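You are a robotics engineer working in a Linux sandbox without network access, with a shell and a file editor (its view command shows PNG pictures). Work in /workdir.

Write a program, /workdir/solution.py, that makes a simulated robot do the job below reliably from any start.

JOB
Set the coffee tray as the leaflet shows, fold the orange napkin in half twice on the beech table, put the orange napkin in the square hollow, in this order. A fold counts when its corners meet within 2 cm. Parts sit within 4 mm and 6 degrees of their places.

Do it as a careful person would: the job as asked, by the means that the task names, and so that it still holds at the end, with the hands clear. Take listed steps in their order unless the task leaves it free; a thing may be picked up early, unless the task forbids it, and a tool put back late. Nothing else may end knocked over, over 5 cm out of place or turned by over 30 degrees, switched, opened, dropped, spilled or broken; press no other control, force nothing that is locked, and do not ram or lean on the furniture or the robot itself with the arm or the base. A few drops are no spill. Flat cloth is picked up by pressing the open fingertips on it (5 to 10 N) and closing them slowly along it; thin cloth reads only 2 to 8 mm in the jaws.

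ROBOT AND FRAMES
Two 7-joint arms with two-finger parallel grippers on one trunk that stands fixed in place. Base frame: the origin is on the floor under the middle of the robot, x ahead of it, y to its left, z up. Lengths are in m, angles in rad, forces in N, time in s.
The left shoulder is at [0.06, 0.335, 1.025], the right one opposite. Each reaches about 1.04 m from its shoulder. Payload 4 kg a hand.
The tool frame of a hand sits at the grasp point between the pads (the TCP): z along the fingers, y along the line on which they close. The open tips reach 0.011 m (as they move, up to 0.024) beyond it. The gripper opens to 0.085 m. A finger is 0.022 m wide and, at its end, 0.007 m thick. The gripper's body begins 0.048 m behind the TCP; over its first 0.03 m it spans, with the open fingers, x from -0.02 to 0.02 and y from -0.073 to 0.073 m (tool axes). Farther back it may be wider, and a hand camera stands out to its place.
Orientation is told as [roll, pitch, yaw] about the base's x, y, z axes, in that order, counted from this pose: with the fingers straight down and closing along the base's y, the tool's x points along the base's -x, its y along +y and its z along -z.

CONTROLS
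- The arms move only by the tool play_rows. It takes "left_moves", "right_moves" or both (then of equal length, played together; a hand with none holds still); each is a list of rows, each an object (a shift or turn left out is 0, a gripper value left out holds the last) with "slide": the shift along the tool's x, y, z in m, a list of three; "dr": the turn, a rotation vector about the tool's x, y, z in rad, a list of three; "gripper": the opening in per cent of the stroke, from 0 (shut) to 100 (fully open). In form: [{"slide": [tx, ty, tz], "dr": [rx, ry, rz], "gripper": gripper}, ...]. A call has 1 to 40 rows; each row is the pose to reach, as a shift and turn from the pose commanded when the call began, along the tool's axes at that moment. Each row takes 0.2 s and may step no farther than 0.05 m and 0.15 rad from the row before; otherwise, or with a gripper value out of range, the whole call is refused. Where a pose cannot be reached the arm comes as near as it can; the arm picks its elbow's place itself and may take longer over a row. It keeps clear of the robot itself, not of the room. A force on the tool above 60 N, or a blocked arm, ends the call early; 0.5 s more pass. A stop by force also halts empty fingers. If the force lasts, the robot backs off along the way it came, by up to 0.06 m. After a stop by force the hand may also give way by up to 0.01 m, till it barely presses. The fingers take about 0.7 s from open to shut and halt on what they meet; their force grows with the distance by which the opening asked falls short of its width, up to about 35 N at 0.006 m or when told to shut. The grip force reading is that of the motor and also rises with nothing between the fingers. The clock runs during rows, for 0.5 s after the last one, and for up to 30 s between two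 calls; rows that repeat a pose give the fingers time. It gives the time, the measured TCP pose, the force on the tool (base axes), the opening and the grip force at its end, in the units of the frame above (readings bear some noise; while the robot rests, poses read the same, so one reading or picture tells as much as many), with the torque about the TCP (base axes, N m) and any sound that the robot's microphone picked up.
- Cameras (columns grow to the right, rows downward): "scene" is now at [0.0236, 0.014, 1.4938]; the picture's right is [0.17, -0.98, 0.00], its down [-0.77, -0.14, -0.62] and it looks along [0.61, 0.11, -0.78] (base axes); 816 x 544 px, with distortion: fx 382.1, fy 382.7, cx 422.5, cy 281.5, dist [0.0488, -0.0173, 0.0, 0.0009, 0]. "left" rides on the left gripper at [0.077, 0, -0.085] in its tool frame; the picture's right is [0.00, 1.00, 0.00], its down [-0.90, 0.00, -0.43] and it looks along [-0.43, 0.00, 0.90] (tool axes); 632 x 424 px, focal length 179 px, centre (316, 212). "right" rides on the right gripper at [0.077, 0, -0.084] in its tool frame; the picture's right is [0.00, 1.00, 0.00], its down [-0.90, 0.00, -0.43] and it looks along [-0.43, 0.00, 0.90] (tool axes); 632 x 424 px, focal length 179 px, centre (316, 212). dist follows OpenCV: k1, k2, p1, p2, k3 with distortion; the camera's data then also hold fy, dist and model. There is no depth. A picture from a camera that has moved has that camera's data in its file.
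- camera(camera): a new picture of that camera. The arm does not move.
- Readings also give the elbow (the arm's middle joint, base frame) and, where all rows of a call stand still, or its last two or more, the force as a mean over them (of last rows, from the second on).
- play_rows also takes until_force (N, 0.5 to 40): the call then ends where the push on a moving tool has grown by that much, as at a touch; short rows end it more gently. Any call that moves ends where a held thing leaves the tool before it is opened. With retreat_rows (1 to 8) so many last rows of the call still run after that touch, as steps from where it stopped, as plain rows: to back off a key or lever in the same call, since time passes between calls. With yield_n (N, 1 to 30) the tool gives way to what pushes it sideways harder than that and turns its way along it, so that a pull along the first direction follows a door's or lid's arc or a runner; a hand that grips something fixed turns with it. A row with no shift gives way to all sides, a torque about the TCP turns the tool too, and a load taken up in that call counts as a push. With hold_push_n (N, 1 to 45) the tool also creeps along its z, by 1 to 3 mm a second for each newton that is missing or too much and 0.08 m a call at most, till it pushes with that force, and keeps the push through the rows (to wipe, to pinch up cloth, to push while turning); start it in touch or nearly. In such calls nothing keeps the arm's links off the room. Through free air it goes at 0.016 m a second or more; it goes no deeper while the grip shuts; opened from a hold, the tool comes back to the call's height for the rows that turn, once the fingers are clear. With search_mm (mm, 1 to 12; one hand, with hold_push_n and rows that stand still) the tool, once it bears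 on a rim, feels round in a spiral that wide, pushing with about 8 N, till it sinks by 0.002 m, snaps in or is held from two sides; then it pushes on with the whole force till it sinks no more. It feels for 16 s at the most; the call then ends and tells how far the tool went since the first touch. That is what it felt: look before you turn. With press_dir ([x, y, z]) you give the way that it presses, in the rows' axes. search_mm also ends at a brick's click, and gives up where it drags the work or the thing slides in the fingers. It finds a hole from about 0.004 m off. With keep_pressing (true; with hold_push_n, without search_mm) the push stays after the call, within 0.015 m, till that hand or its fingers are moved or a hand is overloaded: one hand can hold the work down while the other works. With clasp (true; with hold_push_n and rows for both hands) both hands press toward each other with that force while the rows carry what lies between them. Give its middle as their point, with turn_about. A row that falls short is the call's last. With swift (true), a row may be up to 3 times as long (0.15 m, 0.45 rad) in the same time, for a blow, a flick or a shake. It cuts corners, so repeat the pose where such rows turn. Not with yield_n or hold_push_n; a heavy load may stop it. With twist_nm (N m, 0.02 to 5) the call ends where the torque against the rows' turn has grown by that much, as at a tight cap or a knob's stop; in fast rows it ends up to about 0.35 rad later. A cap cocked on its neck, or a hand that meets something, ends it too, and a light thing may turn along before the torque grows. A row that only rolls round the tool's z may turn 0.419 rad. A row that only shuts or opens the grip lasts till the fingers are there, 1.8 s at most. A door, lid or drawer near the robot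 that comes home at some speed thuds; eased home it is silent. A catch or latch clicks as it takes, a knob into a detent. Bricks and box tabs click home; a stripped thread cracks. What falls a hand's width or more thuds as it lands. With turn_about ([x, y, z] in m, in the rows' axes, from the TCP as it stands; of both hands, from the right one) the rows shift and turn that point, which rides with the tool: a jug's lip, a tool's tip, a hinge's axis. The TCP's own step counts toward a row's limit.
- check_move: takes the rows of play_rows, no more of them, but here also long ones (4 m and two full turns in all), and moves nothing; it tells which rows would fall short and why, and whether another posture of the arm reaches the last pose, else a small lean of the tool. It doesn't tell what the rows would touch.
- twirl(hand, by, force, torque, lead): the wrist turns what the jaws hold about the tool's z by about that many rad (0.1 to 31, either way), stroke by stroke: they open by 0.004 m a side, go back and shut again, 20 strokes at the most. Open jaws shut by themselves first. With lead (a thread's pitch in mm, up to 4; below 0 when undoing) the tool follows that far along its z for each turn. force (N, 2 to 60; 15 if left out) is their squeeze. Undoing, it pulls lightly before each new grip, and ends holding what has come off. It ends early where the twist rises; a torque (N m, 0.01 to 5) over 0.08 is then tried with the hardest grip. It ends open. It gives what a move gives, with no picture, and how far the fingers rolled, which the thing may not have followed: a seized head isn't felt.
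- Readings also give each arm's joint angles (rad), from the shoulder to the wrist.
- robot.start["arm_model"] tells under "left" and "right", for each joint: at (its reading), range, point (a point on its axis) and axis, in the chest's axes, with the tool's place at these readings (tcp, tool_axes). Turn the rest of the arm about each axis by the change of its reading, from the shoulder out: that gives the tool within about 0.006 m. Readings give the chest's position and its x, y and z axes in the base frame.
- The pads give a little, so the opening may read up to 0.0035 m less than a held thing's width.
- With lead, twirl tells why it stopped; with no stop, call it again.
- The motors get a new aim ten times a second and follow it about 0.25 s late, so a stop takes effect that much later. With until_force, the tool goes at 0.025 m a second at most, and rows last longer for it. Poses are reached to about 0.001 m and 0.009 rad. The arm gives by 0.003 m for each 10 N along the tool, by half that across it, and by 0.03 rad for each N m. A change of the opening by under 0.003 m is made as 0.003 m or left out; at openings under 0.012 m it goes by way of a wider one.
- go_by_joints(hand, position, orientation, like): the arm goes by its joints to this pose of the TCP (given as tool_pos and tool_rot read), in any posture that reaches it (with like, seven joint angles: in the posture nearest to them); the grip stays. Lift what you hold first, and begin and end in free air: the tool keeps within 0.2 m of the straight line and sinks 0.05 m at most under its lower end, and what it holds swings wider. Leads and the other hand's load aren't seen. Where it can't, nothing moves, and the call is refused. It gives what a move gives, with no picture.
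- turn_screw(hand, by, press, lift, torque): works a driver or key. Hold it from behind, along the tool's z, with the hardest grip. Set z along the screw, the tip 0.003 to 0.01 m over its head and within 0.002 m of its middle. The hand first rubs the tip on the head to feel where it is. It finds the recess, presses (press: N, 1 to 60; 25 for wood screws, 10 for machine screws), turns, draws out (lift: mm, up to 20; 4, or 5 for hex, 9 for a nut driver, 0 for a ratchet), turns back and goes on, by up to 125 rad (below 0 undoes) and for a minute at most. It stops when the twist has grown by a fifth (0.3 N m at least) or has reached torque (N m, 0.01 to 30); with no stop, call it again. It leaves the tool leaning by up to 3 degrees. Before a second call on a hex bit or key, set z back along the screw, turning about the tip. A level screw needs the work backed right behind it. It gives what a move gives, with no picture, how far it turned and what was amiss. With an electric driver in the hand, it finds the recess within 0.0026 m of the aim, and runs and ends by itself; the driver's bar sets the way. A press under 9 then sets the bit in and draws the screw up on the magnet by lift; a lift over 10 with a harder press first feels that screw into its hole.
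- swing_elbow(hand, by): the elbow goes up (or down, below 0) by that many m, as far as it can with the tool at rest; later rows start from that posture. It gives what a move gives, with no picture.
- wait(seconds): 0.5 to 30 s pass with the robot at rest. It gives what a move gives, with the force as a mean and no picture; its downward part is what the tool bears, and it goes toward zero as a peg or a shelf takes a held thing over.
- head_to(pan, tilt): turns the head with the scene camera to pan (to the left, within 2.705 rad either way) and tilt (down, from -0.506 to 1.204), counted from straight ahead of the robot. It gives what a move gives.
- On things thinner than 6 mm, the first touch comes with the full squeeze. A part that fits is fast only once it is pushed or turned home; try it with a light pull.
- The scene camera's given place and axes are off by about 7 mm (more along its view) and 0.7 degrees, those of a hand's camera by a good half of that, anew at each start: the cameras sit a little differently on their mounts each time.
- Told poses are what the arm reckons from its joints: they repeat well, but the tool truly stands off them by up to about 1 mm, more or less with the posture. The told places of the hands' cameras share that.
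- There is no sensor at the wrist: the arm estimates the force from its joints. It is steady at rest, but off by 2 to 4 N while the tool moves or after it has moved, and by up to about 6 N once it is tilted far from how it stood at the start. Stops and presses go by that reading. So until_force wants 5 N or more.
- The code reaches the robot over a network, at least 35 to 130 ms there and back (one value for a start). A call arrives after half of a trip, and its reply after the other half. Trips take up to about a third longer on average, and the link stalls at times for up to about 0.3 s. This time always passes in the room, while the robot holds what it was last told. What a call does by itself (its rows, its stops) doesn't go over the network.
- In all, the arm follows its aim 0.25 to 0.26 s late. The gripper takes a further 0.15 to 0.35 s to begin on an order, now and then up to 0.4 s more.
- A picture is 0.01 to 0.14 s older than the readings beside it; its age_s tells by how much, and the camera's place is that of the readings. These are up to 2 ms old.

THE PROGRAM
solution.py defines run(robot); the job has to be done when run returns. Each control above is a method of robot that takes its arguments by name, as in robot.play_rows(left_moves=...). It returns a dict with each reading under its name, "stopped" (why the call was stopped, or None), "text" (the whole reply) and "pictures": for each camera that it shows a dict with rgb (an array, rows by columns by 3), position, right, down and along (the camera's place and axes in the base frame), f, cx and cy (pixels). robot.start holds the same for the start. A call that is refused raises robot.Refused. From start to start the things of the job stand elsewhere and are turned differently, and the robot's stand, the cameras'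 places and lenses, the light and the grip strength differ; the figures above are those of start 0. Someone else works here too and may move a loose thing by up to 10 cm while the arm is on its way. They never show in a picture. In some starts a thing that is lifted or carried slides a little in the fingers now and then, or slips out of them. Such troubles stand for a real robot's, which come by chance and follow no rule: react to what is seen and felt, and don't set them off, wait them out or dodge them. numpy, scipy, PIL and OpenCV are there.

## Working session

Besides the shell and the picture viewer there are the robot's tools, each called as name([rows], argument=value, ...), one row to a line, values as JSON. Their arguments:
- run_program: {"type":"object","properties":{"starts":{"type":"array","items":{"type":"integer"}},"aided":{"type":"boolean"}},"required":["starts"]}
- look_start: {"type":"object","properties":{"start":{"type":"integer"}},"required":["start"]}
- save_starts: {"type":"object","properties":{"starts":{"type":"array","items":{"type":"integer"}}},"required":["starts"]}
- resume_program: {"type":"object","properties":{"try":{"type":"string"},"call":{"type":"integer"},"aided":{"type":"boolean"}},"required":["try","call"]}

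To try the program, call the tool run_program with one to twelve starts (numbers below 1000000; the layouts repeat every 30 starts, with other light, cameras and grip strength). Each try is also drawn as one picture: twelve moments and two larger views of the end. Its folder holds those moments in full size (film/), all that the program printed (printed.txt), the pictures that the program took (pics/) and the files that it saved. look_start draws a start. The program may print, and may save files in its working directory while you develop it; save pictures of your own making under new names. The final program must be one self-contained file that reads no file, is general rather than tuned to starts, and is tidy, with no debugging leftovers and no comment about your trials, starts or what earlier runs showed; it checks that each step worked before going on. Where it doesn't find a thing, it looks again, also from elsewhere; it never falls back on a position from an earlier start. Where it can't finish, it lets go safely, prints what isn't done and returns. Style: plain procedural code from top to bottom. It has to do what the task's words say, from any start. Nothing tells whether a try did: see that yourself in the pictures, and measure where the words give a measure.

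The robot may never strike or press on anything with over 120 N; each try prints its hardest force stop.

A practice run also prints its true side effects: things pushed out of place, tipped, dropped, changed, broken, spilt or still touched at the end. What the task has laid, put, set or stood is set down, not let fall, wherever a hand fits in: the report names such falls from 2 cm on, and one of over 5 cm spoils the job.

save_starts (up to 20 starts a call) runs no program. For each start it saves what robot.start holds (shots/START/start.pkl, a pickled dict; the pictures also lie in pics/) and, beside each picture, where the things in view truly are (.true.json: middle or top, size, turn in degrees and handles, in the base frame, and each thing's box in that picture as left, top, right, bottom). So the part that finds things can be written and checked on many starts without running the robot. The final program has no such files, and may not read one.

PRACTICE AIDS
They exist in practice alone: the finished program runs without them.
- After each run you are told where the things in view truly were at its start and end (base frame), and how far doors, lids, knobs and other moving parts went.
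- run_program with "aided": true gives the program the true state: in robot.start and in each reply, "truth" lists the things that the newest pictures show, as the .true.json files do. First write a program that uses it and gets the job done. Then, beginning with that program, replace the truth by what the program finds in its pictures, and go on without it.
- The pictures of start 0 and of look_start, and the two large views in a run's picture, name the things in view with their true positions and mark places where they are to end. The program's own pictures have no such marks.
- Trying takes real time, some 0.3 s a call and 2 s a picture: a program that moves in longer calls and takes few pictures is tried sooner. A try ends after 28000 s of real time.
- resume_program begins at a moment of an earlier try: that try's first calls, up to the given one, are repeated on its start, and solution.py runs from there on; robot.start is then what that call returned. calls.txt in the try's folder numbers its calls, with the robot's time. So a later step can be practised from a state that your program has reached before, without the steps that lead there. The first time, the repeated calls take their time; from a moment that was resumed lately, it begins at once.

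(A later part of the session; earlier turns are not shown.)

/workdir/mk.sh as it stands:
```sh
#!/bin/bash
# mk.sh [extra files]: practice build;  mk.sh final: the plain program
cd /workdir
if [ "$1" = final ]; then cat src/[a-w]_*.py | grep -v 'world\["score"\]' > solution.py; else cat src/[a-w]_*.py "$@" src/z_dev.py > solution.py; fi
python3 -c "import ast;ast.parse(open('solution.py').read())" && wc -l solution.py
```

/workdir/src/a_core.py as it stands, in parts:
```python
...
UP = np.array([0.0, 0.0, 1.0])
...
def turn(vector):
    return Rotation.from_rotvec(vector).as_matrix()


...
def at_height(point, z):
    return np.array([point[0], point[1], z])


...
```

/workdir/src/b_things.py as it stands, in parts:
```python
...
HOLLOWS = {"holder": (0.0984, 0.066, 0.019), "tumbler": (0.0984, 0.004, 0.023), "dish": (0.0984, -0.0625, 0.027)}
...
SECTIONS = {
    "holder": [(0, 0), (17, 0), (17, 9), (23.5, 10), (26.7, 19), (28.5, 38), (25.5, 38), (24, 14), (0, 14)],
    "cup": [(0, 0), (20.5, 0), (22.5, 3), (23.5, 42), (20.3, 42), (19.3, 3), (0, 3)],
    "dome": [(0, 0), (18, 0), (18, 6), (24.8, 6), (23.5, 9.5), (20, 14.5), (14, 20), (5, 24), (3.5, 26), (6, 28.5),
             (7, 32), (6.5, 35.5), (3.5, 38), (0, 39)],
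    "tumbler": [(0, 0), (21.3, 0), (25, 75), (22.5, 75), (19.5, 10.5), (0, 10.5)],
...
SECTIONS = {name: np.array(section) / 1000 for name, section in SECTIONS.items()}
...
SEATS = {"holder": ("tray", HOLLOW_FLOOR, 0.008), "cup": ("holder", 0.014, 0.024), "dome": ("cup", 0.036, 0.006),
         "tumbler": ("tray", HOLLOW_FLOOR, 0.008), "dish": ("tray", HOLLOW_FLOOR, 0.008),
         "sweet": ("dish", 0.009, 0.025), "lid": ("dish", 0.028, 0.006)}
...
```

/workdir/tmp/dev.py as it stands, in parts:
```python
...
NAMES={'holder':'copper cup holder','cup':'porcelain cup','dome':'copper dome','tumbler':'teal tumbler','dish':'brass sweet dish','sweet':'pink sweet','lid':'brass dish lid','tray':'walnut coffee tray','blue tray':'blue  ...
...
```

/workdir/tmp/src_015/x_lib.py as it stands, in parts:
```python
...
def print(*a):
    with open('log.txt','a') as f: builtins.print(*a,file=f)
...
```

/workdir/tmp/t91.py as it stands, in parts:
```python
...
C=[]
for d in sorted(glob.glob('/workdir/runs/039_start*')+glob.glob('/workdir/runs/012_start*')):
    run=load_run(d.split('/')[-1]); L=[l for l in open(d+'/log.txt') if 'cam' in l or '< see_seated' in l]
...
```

View /workdir/runs/011_start3/film.png

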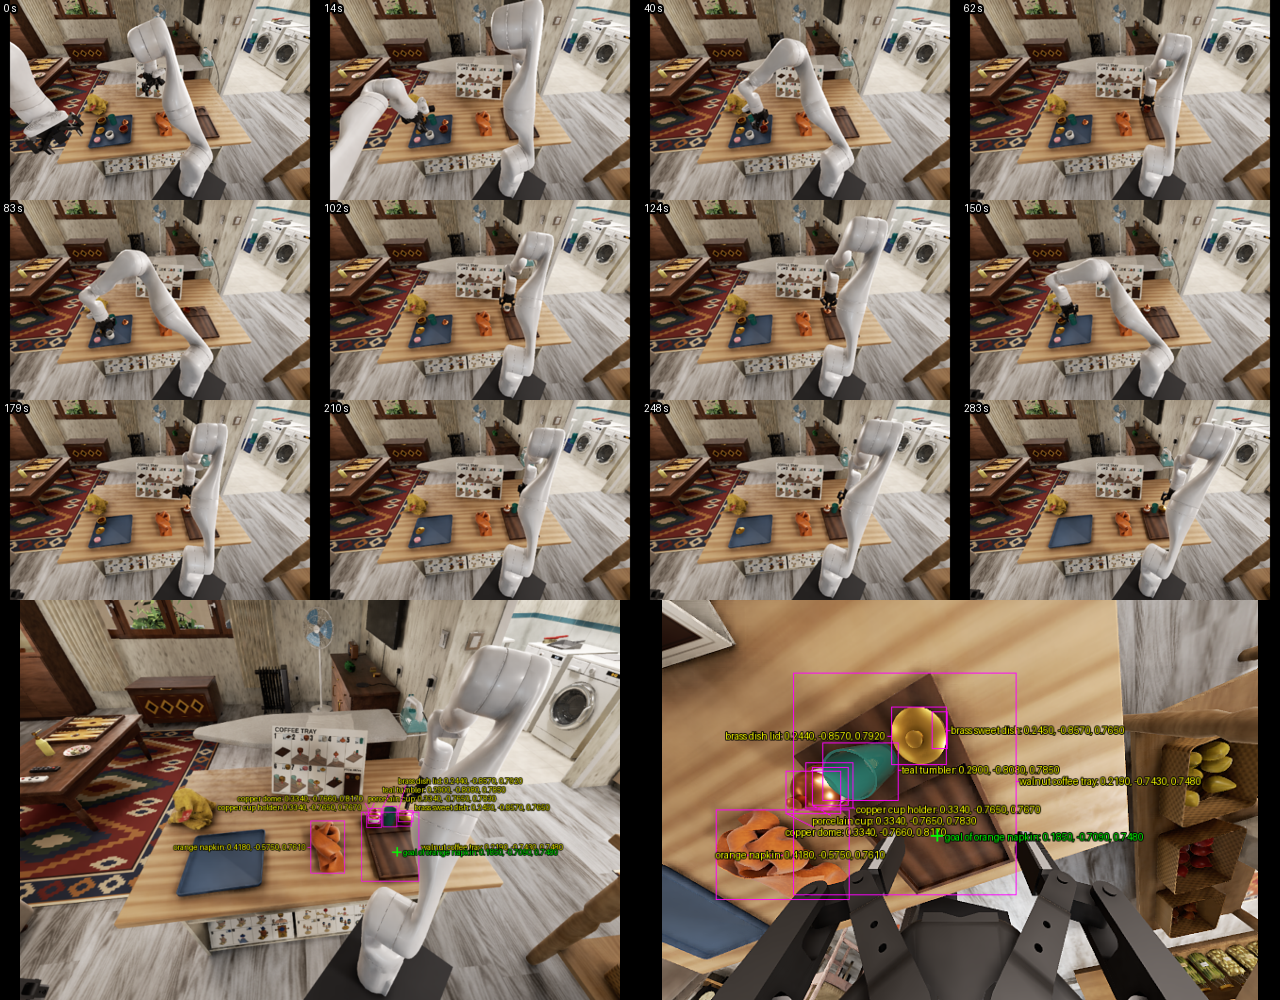

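```bash
cd /workdir && head -c 1200 runs/041_start23/calls.txt; ls runs/041_start23 runs/041_start23/pics | head -30; cp solution.py tmp/practice_041.py; ./mk.sh final; awk 'length>120{print FILENAME": "FNR": "length}' solution.py; grep -n 'score"\]\|log(\|result(\|late()\|TRUTH\|open(' solution.py; grep -n '#' solution.py | grep -v '^[0-9]*:# ----'
```

```text
1 1.1 s head_to
2 2.1 s wait
3 2.2 s camera
4 4.3 s play_rows
5 5.4 s wait
6 5.4 s camera
7 6.5 s wait
8 6.6 s camera
9 9.0 s play_rows
10 10.0 s wait
11 10.1 s camera
12 11.2 s wait
13 11.2 s camera
14 13.7 s play_rows
15 14.8 s wait
16 14.8 s camera
17 15.9 s wait
18 16.0 s camera
19 18.2 s play_rows
20 19.3 s wait
21 19.4 s camera
22 20.4 s wait
23 20.5 s camera
24 22.7 s play_rows
25 23.7 s wait
26 23.8 s camera
27 24.9 s wait
28 24.9 s camera
29 35.3 s play_rows
30 36.9 s play_rows
31 38.0 s wait
32 38.0 s camera
33 39.4 s play_rows
34 41.4 s play_rows
35 43.2 s play_rows
36 44.3 s wait
37 44.3 s camera
38 49.4 s play_rows
39 50.3 s play_rows
40 51.6 s play_rows
41 52.9 s play_rows
42 54.7 s play_rows
43 56.3 s play_rows
44 59.9 s play_rows
45 63.2 s play_rows
46 64.3 s wait
47 64.4 s camera
48 66.6 s play_rows
49 69.5 s play_rows
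50 71.7 s play_rows
51 72.8 s wait
52 72.8 s camera
53 75.6 s play_rows
54 76.7 s wait
55 76.7 s camera
56 79.2 s play_rows
57 80.1 s play_rows
58 81.4 s play_rows
59 83.3 s play_rows
60 85.3 s play_rows
61 86.8 s play_rows
62 88.2 s play_rows
63 89.3 s wait
64 89.3 s camera
65 90.7 s play_rows
66 91.8 s wait
67 91.8 s camera
68 95.6 s play_rows
69 9runs/041_start23:
calls.txt
film
film.png
log.txt
pics
printed.txt
rec.pkl
solution.py
worlds.pkl

runs/041_start23/pics:
000_left.json
000_left.png
000_right.json
000_right.png
000_scene.json
000_scene.png
003_scene.json
003_scene.png
006_left.json
006_left.png
008_right.json
008_right.png
012_left.json
012_left.png
014_right.json
014_right.png
018_left.json
018_left.png
1845 solution.py
solution.py: 1332: 121
solution.py: 1633: 121
solution.py: 1668: 123
solution.py: 1677: 122
solution.py: 1681: 123
solution.py: 1718: 121
solution.py: 1755: 127
solution.py: 1756: 124
244:    red, green, blue = np.log(smooth + 8)
381:    grey, view = np.log(blend["rgb"].mean(2) + 20), remounted(blend, mount)
25:# What is known in this run: the robot, its last readings, the frame, the cameras' mounts, the things.
402:# x, y and radius of the round hollows, in the coffee tray's frame.
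405:# Ranges of log red/green, log green/blue and log brightness, counted from the table's own tint.
414:# The parts in the leaflet's order. Each is round: its section is given as (radius, height) in mm.
426:# The tilts at which a part that has fallen over can come to rest.
429:# What a part sits in, how high over that thing's foot, and how far it sinks in.
728:# The hands keep to the front half of the table, clear of the leaflet.
873:# Where an upright part is held: height on its axis, how far the fingertips go past that, and its width there.
1108:    # The fingers don't fit into the dish, so the sweet is let go when they are just over its rim.
1544:# How far a side sticks out over the table's edge when it is gripped there, after no, one and two folds.
1546:# The fingers point this far to the left then; only so do both wrists have room before the trunk.
1596:    # The napkin turns as far from the table's edge as its way allows, so that no corner drops over it.
1777:    # The slack for a curled corner grows, since a crease may never come out.
1791:        # A flap on the face that the table's edge doesn't rub stays shut till the napkin is turned round.
```

```bash
cd /workdir && cat > tmp/lint.py <<'E'
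import ast,builtins,symtable,re
src=open('/workdir/solution.py').read(); tree=ast.parse(src)
top=symtable.symtable(src,'s','exec'); names={s.get_name() for s in top.get_symbols() if s.is_assigned() or s.is_imported() or s.is_namespace()}
def walk(t):
    for s in t.get_symbols():
        if s.is_global() and s.is_referenced() and s.get_name() not in names and not hasattr(builtins,s.get_name()): print('undefined',t.get_name(),s.get_name())
    for c in t.get_children(): walk(c)
walk(top)
for n in sorted(names):
    if len(re.findall(r'\b'+n+r'\b',src))<2: print('unused',n)
for f in ast.walk(tree):
    if isinstance(f,ast.FunctionDef):
        loads={n.id for n in ast.walk(f) if isinstance(n,ast.Name) and isinstance(n.ctx,ast.Load)}
        for n in {n.id for n in ast.walk(f) if isinstance(n,ast.Name) and isinstance(n.ctx,ast.Store)}|{a.arg for a in f.args.args}:
            if n not in loads and n!='_': print('unused local',f.name,n)
            if n in names: print('shadows',f.name,n)
E
python3 tmp/lint.py
```

```text
shadows tinted name
shadows tint_map name
shadows tray_outline name
shadows clearest around
shadows find_tray name
shadows seat name
shadows part_outline name
shadows part_outline section
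shadows part_middle name
shadows part_middle section
shadows part_surface name
shadows part_surface section
shadows resting name
shadows blob_score name
shadows settle_part name
shadows likely_spots name
shadows find_part name
shadows find_fallen name
shadows take_stock name
shadows search_for name
shadows hold_of name
shadows obstacles name
shadows grasp name
shadows put_position name
shadows plan_carry name
shadows plan_righting name
shadows relay_spot name
shadows has_slid name
shadows pick name
shadows carry name
shadows see_tray name
shadows see_seat name
shadows put_in_seat name
shadows put_in_seat fingertips
shadows see_seated name
shadows is_home name
shadows plan_move name
shadows set_part name
shadows check_again name
shadows set_tray name
shadows napkin_outline name
shadows likely_edges run
shadows run name
```

```bash
cd /workdir && grep -H "blocked" runs/034_start0/log.txt runs/036_start0/log.txt runs/036_start13/log.txt | cut -c1-260; cat src/z_dev.py | head -70; sed -n 1,200p tmp/dev.py | cut -c1-200; grep -n "def " src/x_lib.py
```

```text
runs/034_start0/log.txt:   #272 t510/2494  L4 [249.9, 127.8, 37.2] R(h-1.57 t0.35) F[0, -7, -2] w1.9 MISS16 R4 [246.1, -110.6, 38.8] R(h1.57 t0.35) F[-2, 8, 0] w1.9 MISS16 stops so far: 1 stopped in row 4 (left hand): the arm was blocked; the commanded pose is
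runs/036_start0/log.txt:   #94 t177/645  L4 [250.8, 131.4, 39.1] R(h-1.57 t0.35) F[0, -7, -1] w2.6 MISS17 R4 [247.1, -120.3, 37.2] R(h1.58 t0.33) F[-2, 7, 0] w1.9 MISS11 stops so far: 1 stopped in row 4 (left hand): the arm was blocked; the commanded pose is n
runs/036_start13/log.txt:   #296 t572/2057  L4 [248.6, 129.3, 37.6] R(h-1.56 t0.36) F[0, -6, 0] w3.2 MISS15 R4 [245.6, -114.0, 40.2] R(h1.56 t0.37) F[-1, 6, 1] w2.0 MISS17 stops so far: 1 stopped in row 4 (left hand): the arm was blocked; the commanded pose is
runs/036_start13/log.txt: #300 t580/2091  L8 [158.4, 127.9, 236.0] R(h-1.52 t0.55) F[0, -10, 1] w39.7 MISS80 R8 [140.3, -136.3, 227.0] R(h1.62 t0.48) F[-1, 6, -1] w39.7 MISS57 stops so far: 2 stopped in row 8 (left hand): the arm was blocked; the commanded pos
runs/036_start13/log.txt: #301 t582/2094  L4 [156.7, 135.0, 237.4] R(h-1.52 t0.55) F[-1, -8, 1] w39.7 MISS74 R4 [133.9, -130.2, 232.2] R(h1.59 t0.50) F[-2, 6, 1] w39.7 MISS65 stops so far: 3 stopped in row 4 (left hand): the arm was blocked; the commanded pose
runs/036_start13/log.txt: #302 t584/2098  L4 [156.8, 130.6, 241.0] R(h-1.53 t0.55) F[-1, -9, 1] w39.7 MISS79 R4 [133.7, -134.3, 233.8] R(h1.59 t0.49) F[-1, 5, 0] w39.7 MISS61 stops so far: 4 stopped in row 4 (left hand): the arm was blocked; the commanded pose


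# ---- practice only
import pickle, time, functools, traceback
np.set_printoptions(suppress=True, linewidth=250, precision=4)
REC = []; TRUTH = {}; DEPTH = [0]; T0 = time.time(); NPIC = [0]
NAMES={'holder':'copper cup holder','cup':'porcelain cup','dome':'copper dome','tumbler':'teal tumbler','dish':'brass sweet dish','sweet':'pink sweet','lid':'brass dish lid','tray':'walnut coffee tray','blue tray':'blue cup tray'}
def log(*a):
    with open('log.txt', 'a') as f: print(' ' * DEPTH[0], *a, file=f)
def brief(x):
    if isinstance(x, np.ndarray):
        if x.shape == (3, 3): return 'R(h%.2f t%.2f)' % (np.arctan2(x[1, 0], x[0, 0]), np.arccos(min(1, abs(x[2, 2]))))
        return str(x.round(4).tolist()) if x.size <= 12 else f'<{x.shape}>'
    if isinstance(x, dict): return '<view>' if 'rgb' in x else '{' + ', '.join(f'{k}:{brief(v)}' for k, v in x.items()) + '}'
    if isinstance(x, (list, tuple)): return '(' + ', '.join(brief(v) for v in x[:8]) + ')'
    if isinstance(x, (float, np.floating)): return '%.4f' % x
    return str(x)
class Spy:
    def __init__(s, r): s.r = r; s.start = r.start; s.Refused = r.Refused; s.keep('start', {}, r.start)
    def keep(s, n, kw, out):
        o = dict(out); o['pictures'] = {c: {**p, 'rgb': cv2.imencode('.png', p['rgb'])[1]} for c, p in (out.get('pictures') or {}).items()}
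        REC.append(1)
        with open('rec.pkl', 'ab') as f: pickle.dump((n, kw, o), f)
        for t in out.get('truth') or []:
            old = TRUTH.get(t['name']); TRUTH[t['name']] = t
            if t['name'] in NAMES.values() and 'origin' in world and (old is None or np.abs(np.subtract(old['centre'], t['centre'])).max() > 0.0005 or old['tilt'] != t['tilt']):
                log('   TRUE', t['name'], to_frame(t['centre'])[:2], 'foot %.3f' % (t['foot_top_z'][0] - 0.74), 'tilt', t['tilt'], 'yaw', t['yaw'])
            if 'napkin' in t['name'] and 'origin' in world and (old is None or np.abs(np.subtract(old['own_corners'], t['own_corners'])).max() > 0.002):
                log('   TRUE napkin', [(to_frame(c) * 1000).round().astype(int).tolist() for c in t['own_corners']], t.get('lies_open'), 'top %.3f' % (t['top_z'] - 0.74), {k: v for k, v in t.items() if k not in ('name','centre','corners','top_z','own_corners','lies_open','box')})
    def __getattr__(s, n):
        def call(**kw):
            out = getattr(s.r, n)(**kw)
            if n == 'camera': log(f'#{len(REC)} cam', kw['camera'])
            elif n != 'wait' and 'clock' in out:
                hs = [h for h in HANDS if h + '_moves' in kw]; old = world['now']; world['now'] = out; txt = []
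                for h in hs:
                    p, A = pose(h); world['now'] = old; p0, A0 = pose(h); world['now'] = out
                    miss = np.linalg.norm(p0 + A0 @ kw[h + '_moves'][-1].get('slide', [0, 0, 0]) - p)
                    txt.append(f"{h[0].upper()}{len(kw[h + '_moves'])} {(p * 1000).round(1).tolist()} {brief(A)} F{np.round(out[h + '_ft_force']).astype(int).tolist()} w{out[h + '_width'] * 1000:.1f}" + (f' MISS{miss * 1000:.0f}' if miss > 0.004 else ''))
                world['now'] = old
                extra = [l for l in out['text'].split('\n') if not l.startswith(('left_', 'right_', 'chest', 'head', 'clock')) and l.strip() and 'joints allow' not in l]
                log(f"#{len(REC)} t{out['clock']:.0f}/{time.time() - T0:.0f}", n if n != 'play_rows' else '', *txt, ' '.join(extra)[:260])
            s.keep(n, kw, out)
            return out
        return call
def traced(f):
    @functools.wraps(f)
    def g(*a, **k):
        quiet = f.__name__.startswith(('find_', 'see_', 'plan_', 'relay', 'has_'))
        if not quiet: log('>', f.__name__, brief(a), brief(k) if k else '')
        world.pop('score', None); DEPTH[0] += 1
        if not quiet:
            with open('worlds.pkl', 'ab') as fh: pickle.dump((len(REC), f.__name__, {k: v for k, v in world.items() if k not in ('robot', 'now')}), fh)
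        out = f(*a, **k); DEPTH[0] -= 1
        name = next((x for x in a if isinstance(x, str) and x in NAMES), None)
        log('<', f.__name__, name or '', brief(out), brief(world.pop('score', '')), brief(world[name]) if name in world and quiet else '')
        return out
    return g
for _n in 'find_table find_mount take_stock find_tray find_part set_part plan_carry relay_spot pick put_in_seat see_tray see_seat lower see_seated find_fallen search_for plan_righting has_slid'.split() + globals().get('TRACE', []):
    if _n in globals(): globals()[_n] = traced(globals()[_n])
import os
SIG = {(0.5321, 0.5318, 0.4581, -0.0395): 0, (0.4877, 0.4111, 0.3763, -0.0158): 1, (0.557, 0.4305, 0.4473, -0.1064): 2, (0.454, -0.07, 0.4972, -0.5646): 3, (0.4483, 0.4238, 0.5316, -0.1119): 4, (0.3026, 0.7392, 0.4592, -0.0259): 5, (0.5453, 0.4393, 0.536, -0.0886): 6, (0.4837, 0.3988, 0.3735, -0.0432): 7, (0.4726, 0.3909, 0.4577, -0.0445): 8, (0.4383, 0.4483, 0.5377, -0.0792): 9, (0.4758, 0.5836, 0.3759, -0.0078): 10, (0.436, 0.5259, 0.3764, 0.0143): 11, (0.4613, 0.4244, 0.376, 0.0011): 12, (0.4925, 0.3036, 0.5251, -0.1391): 13, (0.4586, 0.4407, 0.4561, -0.0567): 14, (0.4638, 0.4221, 0.376, -0.0069): 15, (0.4807, 0.533, 0.4547, -0.0653): 16, (0.4822, 0.4008, 0.3738, -0.0413): 17, (0.5636, 0.4211, 0.4557, -0.0604): 18, (0.541, 0.4205, 0.445, -0.1151): 19, (0.316, 0.7266, 0.4545, -0.0708): 20, (0.5723, 0.4314, 0.3749, -0.0295): 21, (0.456, 0.2956, 0.4529, -0.0807): 22, (0.4974, 0.4645, 0.4567, -0.0538): 23, (0.4939, 0.4715, 0.4508, -0.0891): 24, (0.3042, 0.7347, 0.4524, -0.0825): 25, (0.4972, 0.5655, 0.3755, 0.0183): 26, (0.5086, 0.3667, 0.3749, -0.0309): 27, (0.5183, 0.4683, 0.3761, -0.0107): 28, (0.4942, 0.4519, 0.3751, -0.0297): 29}
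def layout(robot): return SIG[min(SIG, key=lambda k: np.abs(np.subtract(k, list(robot.start['left_tool_pos'][:2]) + list(robot.start['right_tool_pos'][:2]))).sum())]
_run = run
def run(robot):
    log(os.getcwd(), layout(robot))
    try: _run(Spy(robot))
    except Exception: log(traceback.format_exc()); print(traceback.format_exc()[-600:])
    print('real', round(time.time() - T0), 'clock', world['now']['clock'])
import glob,pickle,time,sys
for f in sorted(glob.glob('/workdir/src/[a-w]_*.py')): exec(compile(open(f).read(),f,'exec'))
np.set_printoptions(suppress=True,linewidth=200,precision=4)
def load9(s):
    p=pickle.load(open(f'/workdir/runs/009_start{s}/pics.pkl','rb')); world.update(axes=np.eye(3),origin=np.array([0,0,0.74])); V={}; th={}
    for n,q in p.items():
        world['now']=q['state']; V[n]=make_view(n[:-1],q); th.update({t['name']:t for t in q['truth']})
    for h in HANDS:
        v0=V[h+'0']; A=v0['axes'].T@v0['tool'][1]; b=v0['axes'].T@(v0['tool'][0]-v0['position'])
        for n,v in V.items():
            if n.startswith(h): v['tool']=v['position']+v['axes']@b,v['axes']@A
    return V,th
import json
def load_shot(s):
    st=pickle.load(open(f'/workdir/shots/{s}/start.pkl','rb')); world.update(axes=np.eye(3),origin=np.array([0,0,0.74]),now=st); th={}
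    for f in glob.glob(f'/workdir/shots/{s}/pics/*.true.json'): th.update({t['name']:t for t in json.load(open(f))['things']})
    return {c:make_view(c,p) for c,p in st['pictures'].items()},th
NAMES={'holder':'copper cup holder','cup':'porcelain cup','dome':'copper dome','tumbler':'teal tumbler','dish':'brass sweet dish','sweet':'pink sweet','lid':'brass dish lid','tray':'walnut coffee tray
def draw(view,pts,centre,half=45,zoom=4):
    c=project(view,centre); M=np.array([[zoom,0,-zoom*(c[0]-half)],[0,zoom,-zoom*(c[1]-half)]],float)
    im=cv2.warpAffine(view['rgb'][...,::-1].copy(),M,(int(2*half*zoom),)*2,flags=cv2.INTER_CUBIC)
    for p in project(view,pts): cv2.circle(im,tuple(np.clip(M@[*p,1],-9999,9999).round().astype(int).tolist()),0,(0,255,0),-1)
    return im
def sheet(tiles,n,f='/workdir/tmp/a.png'):
    tiles=list(tiles)
    while len(tiles)%n: tiles.append(tiles[0]*0)
    cv2.imwrite(f,np.vstack([np.hstack(tiles[i:i+n]) for i in range(0,len(tiles),n)]))
def yaw(R): return round(np.degrees(np.arctan2(R[1,0],R[0,0])),1)
def loads(f):
    out=[]
    with open(f,'rb') as fh:
        while True:
            try: out.append(pickle.load(fh))
            except EOFError: return out
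def load_run(d):
    d=glob.glob(f'/workdir/runs/{d}')[0]
    return loads(d+'/rec.pkl'),loads(d+'/worlds.pkl')
def restore(run,k):
    rec,ws=run; w=([w for w in ws if w[0]<=k] or ws[:1])[-1][2]
    world.clear(); world.update(pickle.loads(pickle.dumps(w))); world['now']=[r[2] for r in rec[:k+1] if 'left_tool_pos' in r[2]][-1]
def truth_at(run,k):
    th={}
    for r in run[0][:k+1]: th.update({t['name']:t for t in r[2].get('truth') or []})
    return th
def view_at(run,k,cal=True):
    rec=run[0]; c=rec[k][1]['camera']; p=dict(rec[k][2]['pictures'][c]); p['rgb']=cv2.imdecode(p['rgb'],1)
    old=world.get('now'); world['now']=[r[2] for r in rec[:k+1] if 'left_tool_pos' in r[2]][-1]
    v=make_view(c,p); world['now']=old
    return prepared(remounted(v,world['mount'].get(c,np.zeros(6)))) if cal else v
def cams(run): return [k for k,r in enumerate(run[0]) if r[0]=='camera']
6:def rot(r=0,p=0,y=0): return Rot.from_euler('xyz',[r,p,y]).as_matrix()@R0
7:def pose(h): return np.array(S['r'][h+'_tool_pos']),rot(*S['r'][h+'_tool_rot'])
8:def init(robot): S['robot']=robot; S['r']=robot.start
9:def nap(r=None):
12:def report(tag,hs):
15:def play(rows,**kw):
18:def go(step=0.04,opts={},nmin=1,**goals):
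28:def cam(n,c):
34:def tool(heading,tilt,roll=0):
36:def project(pic,P):
41:def topview(pic,x0=0.42,x1=1.0,y0=-0.15,y1=0.45,z=0.742,res=0.001):
45:def napmask(im):
51:def joints():
53:def path(step=0.04,opts={},**goals):
71:def tipto(p,R,reach=0.023):
73:def pinch(h,xy,R,op=40,force=7):
78:def park():
84:def print(*a):
87:def truth():
89:def orient(h,xy,close_dir,mint=0.0):
98:def pinch(h,xy,R,op=50,force=7):
107:def tp(p,R): return np.array(p,float)-R[:,2]*0.02
108:def pinch2(goal,op=45,force=7):
114:def away(op=50):
116:def unit(v): return v/np.linalg.norm(v)
```

```bash
cd /workdir && cat > tmp/q.py <<'E'
exec(open('/workdir/tmp/dev.py').read())
rows=[]
for d in sorted(glob.glob('runs/0[34][19]_start*')):
    if d[5:8] not in('039','041'): continue
    r=loads(d+'/rec.pkl')
    for k,(n,kw,o) in enumerate(r[:-1]):
        if n=='play_rows' and list(kw)==['left_moves'] and len(kw['left_moves'])==10 and 'dr' not in kw['left_moves'][0] and 'slide' in kw['left_moves'][0]:
            n2,kw2,o2=r[k+1]
            if 'left_moves' in kw2: rows.append((o['left_joint angles'][5],d[5:],k,np.round(o['left_joint angles'],2).tolist(),len(kw2['left_moves']),round(o2['clock']-o['clock']-0.2*len(kw2['left_moves']),1),np.round(o2['left_joint angles'],2).tolist()[2:],round(o['left_tool_pos'][1],3)))
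print([j['range'] for j in r[0][2]['arm_model']['left']['joints']] if 'joints' in r[0][2]['arm_model']['left'] else r[0][2]['arm_model']['left'])
for x in sorted(rows): print(*x[1:])
E
python3 tmp/q.py | sed 's/, /,/g' | cut -c1-400
```

```text
{'at': [-1.0849,0.42045,-0.1295,1.43187,0.05463,1.29311,-2.19074],'range': [[-3.05433,3.05433],[-2.19911,2.19911],[-3.05433,3.05433],[0.03491,2.53073],[-3.05433,3.05433],[-2.04204,2.04204],[-3.05433,3.05433]],'point': [[0.06,0.33,-0.1284],[0.0552,0.3325,0.0],[0.0897,0.4114,0.1921],[0.1351,0.4837,0.3844],[0.2567,0.6433,0.3276],[0.3159,0.7262,0.2985],[0.3161,0.726,0.1311]],'axis': [[0.0,0.0,-1.0],[-
041_start20 440 [-1.17,2.09,-0.74,2.37,0.79,-0.72,-0.1] 35 2.5 [-0.42,1.13,-0.48,1.03,-1.27] 0.151
041_start20 482 [-1.18,2.09,-0.75,2.37,0.78,-0.71,-0.1] 13 0.8 [-1.16,2.09,-0.41,-0.05,-0.71] 0.15
041_start43 407 [-1.23,2.11,-0.76,2.37,0.77,-0.65,-0.05] 13 0.8 [-1.17,2.1,-0.48,-0.05,-0.64] 0.154
041_start43 374 [-1.24,2.11,-0.76,2.37,0.75,-0.64,-0.04] 35 1.8 [-0.38,1.14,-0.52,1.04,-1.25] 0.157
041_start49 538 [-1.25,2.11,-0.76,2.36,0.77,-0.63,-0.05] 13 0.8 [-1.16,2.09,-0.48,-0.03,-0.64] 0.158
041_start49 505 [-1.26,2.12,-0.78,2.37,0.71,-0.61,0.01] 35 2.5 [-0.36,1.13,-0.53,1.05,-1.24] 0.158
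039_start2 555 [-1.45,2.18,-0.84,2.35,0.47,-0.41,0.27] 13 1.2 [-1.12,2.07,-0.8,0.07,-0.29] 0.184
039_start15 537 [-1.53,2.18,-0.87,2.34,0.3,-0.32,0.43] 34 2.1 [-0.32,1.1,-0.55,1.12,-1.19] 0.2
039_start21 514 [-1.54,2.18,-0.87,2.34,0.3,-0.32,0.43] 34 2.1 [-0.34,1.1,-0.53,1.12,-1.2] 0.201
041_start35 640 [-1.53,2.18,-0.88,2.33,0.29,-0.3,0.44] 12 1.3 [-1.07,2.05,-0.87,0.15,-0.19] 0.202
039_start12 623 [-1.55,2.19,-0.88,2.33,0.23,-0.3,0.5] 12 1.3 [-1.07,2.06,-0.92,0.14,-0.14] 0.203
039_start16 583 [-1.55,2.18,-0.87,2.33,0.24,-0.29,0.48] 12 1.2 [-1.08,2.06,-0.91,0.14,-0.14] 0.203
041_start31 311 [-1.58,2.18,-0.86,2.34,0.26,-0.28,0.48] 35 2.0 [-0.28,1.12,-0.58,1.13,-1.17] 0.209
039_start4 573 [-1.58,2.18,-0.89,2.33,0.15,-0.27,0.57] 34 2.3 [-0.29,1.08,-0.57,1.17,-1.17] 0.211
039_start16 550 [-1.56,2.18,-0.89,2.33,0.16,-0.27,0.56] 34 2.1 [-0.24,1.1,-0.61,1.16,-1.14] 0.207
039_start12 581 [-1.59,2.18,-0.9,2.32,0.07,-0.25,0.65] 34 2.2 [-0.18,1.1,-0.67,1.17,-1.11] 0.215
039_start16 430 [-1.6,2.18,-0.9,2.32,0.04,-0.25,0.67] 34 2.1 [-0.22,1.09,-0.62,1.18,-1.12] 0.215
041_start49 465 [-1.62,2.18,-0.89,2.33,0.02,-0.24,0.7] 34 2.5 [-0.2,1.1,-0.64,1.19,-1.11] 0.221
041_start20 391 [-1.62,2.18,-0.89,2.32,0.04,-0.24,0.67] 34 2.7 [-0.23,1.1,-0.61,1.18,-1.13] 0.221
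041_start43 262 [-1.62,2.18,-0.88,2.32,0.1,-0.24,0.63] 34 1.9 [-0.26,1.11,-0.59,1.17,-1.14] 0.221
041_start43 226 [-1.63,2.18,-0.89,2.32,0.0,-0.23,0.72] 34 2.6 [-0.19,1.1,-0.65,1.19,-1.1] 0.222
041_start43 303 [-1.66,2.18,-0.9,2.32,-0.14,-0.21,0.85] 34 2.0 [-0.15,1.11,-0.68,1.21,-1.08] 0.229
041_start27 397 [-1.64,2.18,-0.91,2.31,-0.13,-0.21,0.84] 3 1.5 [-0.91,2.31,-0.13,-0.21,0.84] 0.227
041_start43 134 [-1.66,2.19,-0.9,2.31,-0.17,-0.21,0.89] 10 1.8 [-0.42,1.9,-0.96,0.77,-0.46] 0.228
039_start4 450 [-1.66,2.19,-0.93,2.3,-0.27,-0.2,0.96] 34 1.9 [-0.15,1.08,-0.67,1.22,-1.09] 0.231
039_start7 388 [-1.66,2.18,-0.92,2.31,-0.29,-0.2,0.99] 34 1.9 [-0.13,1.07,-0.69,1.24,-1.08] 0.23
039_start23 577 [-1.65,2.18,-0.93,2.3,-0.27,-0.19,0.96] 34 2.4 [-0.14,1.07,-0.68,1.24,-1.09] 0.23
039_start9 525 [-1.67,2.18,-0.94,2.3,-0.42,-0.19,1.11] 34 1.8 [-1.66,1.04,-2.26,-1.31,1.22] 0.237
039_start9 415 [-1.67,2.18,-0.93,2.3,-0.36,-0.19,1.06] 34 3.0 [-0.11,1.06,-0.7,1.26,-1.08] 0.235
041_start23 483 [-1.68,2.18,-0.94,2.29,-0.49,-0.19,1.18] 34 1.8 [-1.66,1.05,-2.27,-1.31,1.22] 0.238
041_start35 464 [-1.66,2.18,-0.93,2.3,-0.29,-0.19,1.0] 34 2.1 [-0.17,1.07,-0.65,1.22,-1.1] 0.232
041_start38 498 [-1.7,2.18,-0.95,2.29,-0.62,-0.18,1.32] 12 1.0 [-1.67,2.02,-1.78,-0.64,0.97] 0.243
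041_start38 464 [-1.7,2.18,-0.96,2.28,-0.75,-0.17,1.43] 34 1.9 [-1.72,1.05,-2.2,-1.34,1.2] 0.246
039_start7 415 [-1.72,2.18,-0.95,2.28,-0.74,-0.17,1.44] 34 1.6 [-1.7,1.01,-2.23,-1.37,1.25] 0.248
039_start9 572 [-1.69,2.18,-0.95,2.28,-0.65,-0.17,1.34] 34 1.9 [-1.7,1.06,-2.23,-1.32,1.21] 0.245
041_start25 465 [-1.73,2.17,-0.94,2.28,-0.77,-0.16,1.46] 34 1.7 [-1.72,1.06,-2.22,-1.35,1.21] 0.253
041_start28 469 [-1.72,2.16,-0.94,2.28,-0.78,-0.16,1.45] 34 2.4 [-1.69,1.05,-2.24,-1.34,1.22] 0.253
041_start28 507 [-1.72,2.16,-0.94,2.28,-0.73,-0.15,1.42] 34 1.7 [-1.71,1.04,-2.22,-1.35,1.22] 0.252
041_start25 508 [-1.74,2.15,-0.94,2.28,-0.81,-0.14,1.48] 34 2.3 [-1.7,1.05,-2.23,-1.35,1.22] 0.258
039_start2 437 [-1.71,2.13,-0.94,2.26,-0.73,-0.12,1.39] 34 2.3 [-1.74,1.03,-2.2,-1.37,1.22] 0.262
039_start4 638 [-1.7,2.12,-0.94,2.26,-0.74,-0.12,1.4] 34 1.8 [-1.73,1.03,-2.2,-1.37,1.23] 0.26
039_start15 429 [-1.7,2.11,-0.94,2.26,-0.76,-0.11,1.41] 34 1.6 [-1.73,1.04,-2.2,-1.36,1.22] 0.261
041_start28 550 [-1.72,2.12,-0.93,2.27,-0.73,-0.11,1.4] 34 2.3 [-1.72,1.05,-2.22,-1.36,1.23] 0.263
041_start23 445 [-1.7,2.12,-0.94,2.26,-0.74,-0.1,1.4] 34 1.8 [-1.74,1.02,-2.2,-1.38,1.23] 0.26
041_start35 500 [-1.7,2.11,-0.94,2.26,-0.74,-0.09,1.39] 34 1.8 [-1.67,1.0,-2.27,-1.36,1.27] 0.266
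039_start23 418 [-1.7,2.11,-0.94,2.26,-0.75,-0.09,1.4] 34 1.7 [-1.69,1.02,-2.25,-1.35,1.25] 0.263
039_start18 417 [-1.69,2.1,-0.94,2.26,-0.75,-0.09,1.4] 34 1.9 [-1.7,1.02,-2.24,-1.36,1.25] 0.264
039_start24 430 [-1.71,2.1,-0.93,2.26,-0.72,-0.09,1.38] 34 2.4 [-1.68,1.03,-2.26,-1.35,1.25] 0.268
039_start9 672 [-1.7,2.11,-0.94,2.25,-0.75,-0.09,1.4] 34 1.8 [-1.68,1.01,-2.26,-1.36,1.26] 0.265
041_start23 521 [-1.7,2.11,-0.93,2.25,-0.74,-0.09,1.4] 34 -5.1 [-1.35,2.31,-1.15,-0.6,0.96] 0.264
039_start15 467 [-1.71,2.1,-0.93,2.26,-0.74,-0.09,1.4] 34 1.8 [-1.67,1.01,-2.27,-1.36,1.26] 0.266
039_start9 460 [-1.7,2.11,-0.93,2.26,-0.73,-0.09,1.39] 34 1.7 [-1.7,1.01,-2.23,-1.36,1.24] 0.263
041_start35 538 [-1.69,2.1,-0.94,2.25,-0.75,-0.09,1.4] 34 1.7 [-1.68,1.02,-2.26,-1.35,1.26] 0.265
041_start35 426 [-1.68,2.08,-0.94,2.25,-0.75,-0.08,1.38] 34 1.7 [-1.7,1.02,-2.24,-1.35,1.24] 0.266
041_start31 210 [-1.72,2.09,-0.92,2.26,-0.74,-0.08,1.39] 34 1.6 [-1.68,1.04,-2.26,-1.35,1.25] 0.27
039_start21 426 [-1.71,2.09,-0.93,2.26,-0.74,-0.07,1.4] 34 2.2 [-1.67,1.02,-2.26,-1.35,1.26] 0.268
039_start15 496 [-1.7,2.1,-0.92,2.25,-0.74,-0.07,1.4] 34 1.8 [-1.68,1.03,-2.26,-1.35,1.25] 0.265
039_start9 610 [-1.69,2.08,-0.93,2.25,-0.78,-0.07,1.42] 34 2.3 [-1.68,1.02,-2.26,-1.35,1.26] 0.269
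041_start27 473 [-1.71,2.09,-0.92,2.25,-0.74,-0.07,1.39] 34 2.6 [-1.67,1.02,-2.27,-1.35,1.27] 0.27
041_start29 435 [-1.7,2.09,-0.92,2.25,-0.75,-0.06,1.4] 34 2.0 [-1.67,1.02,-2.26,-1.35,1.26] 0.269
039_start21 464 [-1.71,2.09,-0.92,2.25,-0.73,-0.06,1.38] 34 2.3 [-1.67,1.02,-2.27,-1.35,1.27] 0.27
041_start31 247 [-1.72,2.09,-0.91,2.26,-0.74,-0.06,1.39] 34 1.5 [-1.67,1.03,-2.27,-1.35,1.26] 0.272
041_start29 397 [-1.7,2.08,-0.92,2.25,-0.74,-0.06,1.38] 34 1.7 [-1.66,1.02,-2.27,-1.35,1.26] 0.269
039_start12 540 [-1.69,2.08,-0.92,2.24,-0.74,-0.05,1.38] 34 1.8 [-1.63,1.01,-2.31,-1.34,1.29] 0.271
039_start16 495 [-1.69,2.03,-0.91,2.23,-0.75,0.01,1.37] 34 2.1 [-1.63,1.0,-2.31,-1.35,1.3] 0.281
041_start40 254 [-1.69,1.97,-0.88,2.21,-0.82,0.08,1.42] 10 1.8 [-1.68,1.79,-2.3,-0.88,1.23] 0.299
041_start38 410 [-1.66,1.87,-0.84,2.16,-0.82,0.22,1.38] 34 2.3 [-0.04,0.96,-0.71,1.4,-1.01] 0.317
041_start40 403 [-1.69,1.82,-0.84,2.12,-0.64,0.29,1.16] 34 1.5 [-0.06,0.91,-0.68,1.44,-1.01] 0.35
041_start40 133 [-1.65,1.75,-0.78,2.1,-0.79,0.38,1.3] 34 1.9 [0.04,0.87,-0.76,1.5,-0.96] 0.359
041_start40 169 [-1.63,1.72,-0.76,2.08,-0.81,0.43,1.29] 34 2.6 [0.04,0.88,-0.76,1.5,-0.97] 0.368
041_start40 196 [-1.63,1.72,-0.76,2.07,-0.8,0.45,1.28] 34 1.9 [0.05,0.87,-0.76,1.5,-0.96] 0.37
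041_start29 485 [-1.11,1.82,-0.56,2.34,-2.0,0.84,2.56] 34 1.8 [-1.48,1.09,-2.43,-1.16,1.23] 0.199
039_start18 458 [-1.09,1.8,-0.55,2.34,-1.99,0.86,2.53] 34 2.2 [-1.46,1.08,-2.45,-1.16,1.25] 0.201
039_start7 470 [-0.95,1.75,-0.44,2.35,-1.95,1.06,2.46] 34 2.0 [-1.48,1.08,-2.43,-1.17,1.24] 0.196
041_start31 376 [-0.97,1.75,-0.44,2.36,-1.95,1.06,2.47] 13 1.2 [-1.22,2.08,-2.57,-0.08,1.54] 0.2
039_start24 471 [-0.95,1.74,-0.43,2.35,-1.94,1.07,2.44] 34 2.4 [-1.42,1.09,-2.49,-1.14,1.26] 0.199
039_start23 464 [-0.89,1.71,-0.4,2.35,-1.96,1.13,2.42] 34 2.8 [-1.48,1.09,-2.43,-1.16,1.23] 0.195
039_start15 570 [-0.89,1.73,-0.4,2.36,-1.96,1.14,2.44] 13 1.2 [-1.23,2.07,-2.43,-0.08,1.4] 0.194
041_start35 606 [-0.87,1.71,-0.39,2.34,-1.95,1.14,2.41] 34 2.6 [-1.48,1.09,-2.43,-1.16,1.23] 0.193
039_start9 713 [-0.88,1.72,-0.39,2.35,-1.95,1.15,2.42] 34 2.1 [-1.46,1.08,-2.44,-1.16,1.24] 0.195
041_start27 523 [-0.89,1.72,-0.39,2.35,-1.95,1.15,2.43] 34 2.4 [-1.46,1.08,-2.45,-1.16,1.24] 0.197
039_start23 507 [-0.86,1.71,-0.39,2.35,-1.96,1.15,2.43] 12 1.3 [-1.23,2.06,-2.42,-0.08,1.38] 0.191
039_start7 522 [-0.87,1.72,-0.39,2.35,-1.95,1.16,2.42] 12 1.4 [-1.24,2.06,-2.35,-0.09,1.32] 0.193
039_start21 547 [-0.83,1.7,-0.35,2.35,-1.94,1.22,2.39] 13 1.1 [-1.24,2.07,-2.29,-0.09,1.26] 0.193
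041_start27 566 [-0.83,1.7,-0.35,2.35,-1.95,1.22,2.4] 13 1.3 [-1.23,2.08,-2.34,-0.07,1.3] 0.194
039_start18 501 [-0.81,1.69,-0.35,2.35,-1.95,1.23,2.39] 12 2.1 [-1.23,2.06,-2.27,-0.09,1.23] 0.191
041_start28 600 [-0.81,1.7,-0.33,2.35,-1.94,1.24,2.39] 35 2.0 [-1.43,1.11,-2.47,-1.13,1.25] 0.192
039_start4 389 [-0.8,1.7,-0.34,2.35,-1.96,1.24,2.39] 34 2.0 [-1.46,1.08,-2.44,-1.16,1.23] 0.191
039_start2 492 [-0.79,1.69,-0.34,2.36,-1.97,1.25,2.39] 34 2.0 [-1.47,1.1,-2.44,-1.14,1.23] 0.191
039_start4 702 [-0.79,1.69,-0.34,2.34,-1.94,1.25,2.37] 34 2.0 [-1.45,1.08,-2.45,-1.15,1.23] 0.19
041_start40 358 [-1.02,1.44,-0.07,2.11,-1.48,1.28,1.82] 34 1.6 [0.16,0.92,-0.85,1.51,-0.93] 0.356
041_start29 519 [-0.72,1.67,-0.28,2.36,-1.94,1.34,2.35] 13 1.2 [-1.28,2.07,-2.0,-0.13,0.97] 0.19
039_start24 505 [-0.67,1.66,-0.25,2.36,-1.96,1.41,2.34] 13 1.2 [-1.27,2.08,-1.85,-0.12,0.82] 0.186
041_start28 634 [-0.68,1.67,-0.24,2.36,-1.95,1.41,2.35] 13 1.9 [-1.23,2.09,-1.91,-0.07,0.86] 0.186
041_start25 558 [-0.69,1.68,-0.24,2.37,-1.95,1.42,2.37] 35 2.7 [-1.45,1.12,-2.46,-1.12,1.23] 0.19
039_start2 521 [-0.65,1.67,-0.25,2.36,-1.97,1.43,2.34] 34 2.0 [-1.5,1.09,-2.39,-1.17,1.2] 0.181
041_start25 592 [-0.57,1.65,-0.17,2.38,-1.97,1.55,2.32] 13 1.2 [-0.73,2.09,-1.55,0.41,0.36] 0.184
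```

```bash
cd /workdir && cat > tmp/q.py <<'E'
exec(open('/workdir/tmp/dev.py').read())
for d in sorted(glob.glob('runs/039_start*')+glob.glob('runs/041_start*')):
    r=loads(d+'/rec.pkl'); th={}; 
    for n,kw,o in r: th.update({t['name']:t for t in o.get('truth') or []})
    T=th['walnut coffee tray']; c=np.array(T['centre']); a=np.radians(T['yaw']+90); R=turn(a*UP); out=[]
    if th[NAMES['dish']]['centre'][1]>0.2: continue
    for nme in SECTIONS:
        t=th[NAMES[nme]]; b=nme
        while SEATS[b][0]!='tray': b=SEATS[b][0]
        off=(np.array(t['centre'])-c)@R-at_height(HOLLOWS[b],0)
        rel=np.subtract(t['centre'],th[NAMES[SEATS[nme][0]]]['centre']) if b!=nme else off
        out.append('%s %.1f/%.1f t%d z%d'%(nme[:3],1000*np.hypot(*off[:2]),1000*np.hypot(*rel[:2]),t['tilt'],round(1000*t['foot_top_z'][0])-740))
    print(d[5:].ljust(12),' | '.join(out))
E
python3 tmp/q.py
```

```text
039_start12  hol 1.1/1.1 t0 z8 | cup 1.2/1.0 t0 z22 | dom 1.2/0.0 t0 z58 | tum 0.4/0.4 t0 z8 | dis 0.6/0.6 t0 z8 | swe 1.7/2.0 t0 z17 | lid 1.5/1.0 t0 z36
039_start15  hol 0.4/0.4 t0 z8 | cup 0.4/0.0 t0 z22 | dom 0.6/1.0 t0 z58 | tum 0.4/0.4 t0 z8 | dis 0.6/0.6 t0 z8 | swe 3.6/3.2 t0 z17 | lid 1.6/1.0 t0 z36
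039_start16  hol 1.1/1.1 t0 z8 | cup 2.4/1.4 t0 z22 | dom 3.3/1.0 t0 z58 | tum 0.4/0.4 t0 z8 | dis 0.8/0.8 t0 z8 | swe 0.6/1.4 t0 z17 | lid 0.6/1.4 t0 z36
039_start18  hol 1.1/1.1 t0 z8 | cup 2.0/1.0 t0 z22 | dom 3.0/1.0 t0 z58 | tum 1.2/1.2 t0 z8 | dis 1.5/1.5 t0 z8 | swe 1.6/1.4 t0 z17 | lid 1.6/1.4 t0 z36
039_start2   hol 1.1/1.1 t0 z8 | cup 1.7/1.0 t0 z22 | dom 2.4/1.0 t0 z58 | tum 1.1/1.1 t0 z8 | dis 0.8/0.8 t0 z8 | swe 0.8/0.0 t0 z17 | lid 0.8/0.0 t0 z36
039_start20  hol 1.7/1.7 t0 z8 | cup 2.4/1.0 t0 z22 | dom 2.0/1.0 t0 z58 | tum 1.1/1.1 t0 z8 | dis 0.8/0.8 t0 z8 | swe 0.8/0.0 t0 z17 | lid 0.8/0.0 t0 z36
039_start21  hol 1.1/1.1 t0 z8 | cup 2.4/1.4 t0 z22 | dom 3.1/1.0 t0 z58 | tum 1.7/1.7 t0 z8 | dis 1.6/1.6 t0 z8 | swe 1.6/0.0 t0 z17 | lid 2.1/1.0 t0 z36
039_start23  hol 0.4/0.4 t0 z8 | cup 0.6/1.0 t0 z22 | dom 0.6/0.0 t0 z58 | tum 1.4/1.4 t0 z8 | dis 0.8/0.8 t0 z8 | swe 0.6/1.0 t0 z17 | lid 1.6/1.0 t0 z36
039_start24  hol 0.4/0.4 t0 z8 | cup 1.4/1.0 t0 z22 | dom 1.4/0.0 t0 z58 | tum 1.1/1.1 t0 z8 | dis 1.5/1.5 t0 z8 | swe 1.6/1.4 t0 z17 | lid 2.5/1.0 t0 z36
039_start4   hol 1.4/1.4 t0 z8 | cup 2.4/2.0 t0 z22 | dom 3.1/1.0 t0 z58 | tum 1.2/1.2 t0 z8 | dis 1.6/1.6 t0 z8 | swe 2.1/1.0 t0 z17 | lid 1.6/0.0 t0 z36
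039_start7   hol 1.1/1.1 t0 z8 | cup 2.1/1.4 t0 z22 | dom 3.4/1.4 t0 z58 | tum 1.1/1.1 t0 z8 | dis 0.6/0.6 t0 z8 | swe 0.8/1.0 t0 z17 | lid 1.6/1.0 t0 z36
039_start9   hol 1.7/1.7 t0 z8 | cup 1.7/0.0 t0 z22 | dom 3.1/1.4 t0 z58 | tum 0.6/0.6 t0 z8 | dis 0.8/0.8 t0 z8 | swe 0.8/0.0 t0 z17 | lid 1.6/1.0 t0 z36
041_start20  hol 1.1/1.1 t0 z8 | cup 2.1/1.4 t0 z22 | dom 2.6/1.0 t0 z58 | tum 0.4/0.4 t0 z8 | dis 0.8/0.8 t0 z8 | swe 0.8/0.0 t0 z17 | lid 1.6/1.0 t0 z36
041_start23  hol 1.2/1.2 t0 z8 | cup 1.9/1.0 t0 z22 | dom 2.6/1.0 t0 z58 | tum 1.4/1.4 t0 z8 | dis 0.6/0.6 t0 z8 | swe 1.6/1.4 t0 z17 | lid 0.8/1.0 t0 z36
041_start25  hol 1.4/1.4 t0 z8 | cup 2.4/1.0 t0 z22 | dom 2.6/1.0 t0 z58 | tum 1.1/1.1 t0 z8 | dis 0.8/0.8 t0 z8 | swe 0.8/0.0 t0 z17 | lid 0.8/0.0 t0 z36
041_start27  hol 1.4/1.4 t0 z8 | cup 1.4/0.0 t0 z22 | dom 1.7/1.0 t0 z58 | tum 1.2/1.2 t0 z8 | dis 0.8/0.8 t0 z8 | swe 3.6/3.0 t0 z17 | lid 0.8/1.0 t0 z36
041_start28  hol 1.4/1.4 t0 z8 | cup 1.7/1.0 t0 z22 | dom 1.7/0.0 t0 z58 | tum 0.4/0.4 t0 z8 | dis 0.6/0.6 t0 z8 | swe 1.6/1.0 t0 z17 | lid 1.6/1.0 t0 z36
041_start29  hol 1.1/1.1 t0 z8 | cup 2.0/1.0 t0 z22 | dom 3.0/1.0 t0 z58 | tum 1.1/1.1 t0 z8 | dis 1.6/1.6 t0 z8 | swe 2.5/1.0 t0 z17 | lid 2.5/1.0 t0 z36
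041_start35  hol 0.4/0.4 t0 z8 | cup 0.4/0.0 t0 z22 | dom 1.1/1.0 t0 z58 | tum 1.1/1.1 t0 z8 | dis 2.1/2.1 t0 z8 | swe 3.8/2.0 t0 z17 | lid 2.5/1.4 t0 z36
041_start38  hol 0.4/0.4 t0 z8 | cup 1.1/1.0 t0 z22 | dom 0.4/1.0 t0 z58 | tum 1.1/1.1 t0 z8 | dis 1.6/1.6 t0 z8 | swe 1.6/0.0 t0 z17 | lid 1.6/1.0 t0 z36
041_start49  hol 1.1/1.1 t0 z8 | cup 1.7/1.0 t0 z22 | dom 1.1/1.0 t0 z58 | tum 0.4/0.4 t0 z8 | dis 1.7/1.7 t0 z8 | swe 1.7/0.0 t0 z17 | lid 1.7/0.0 t0 z36
```

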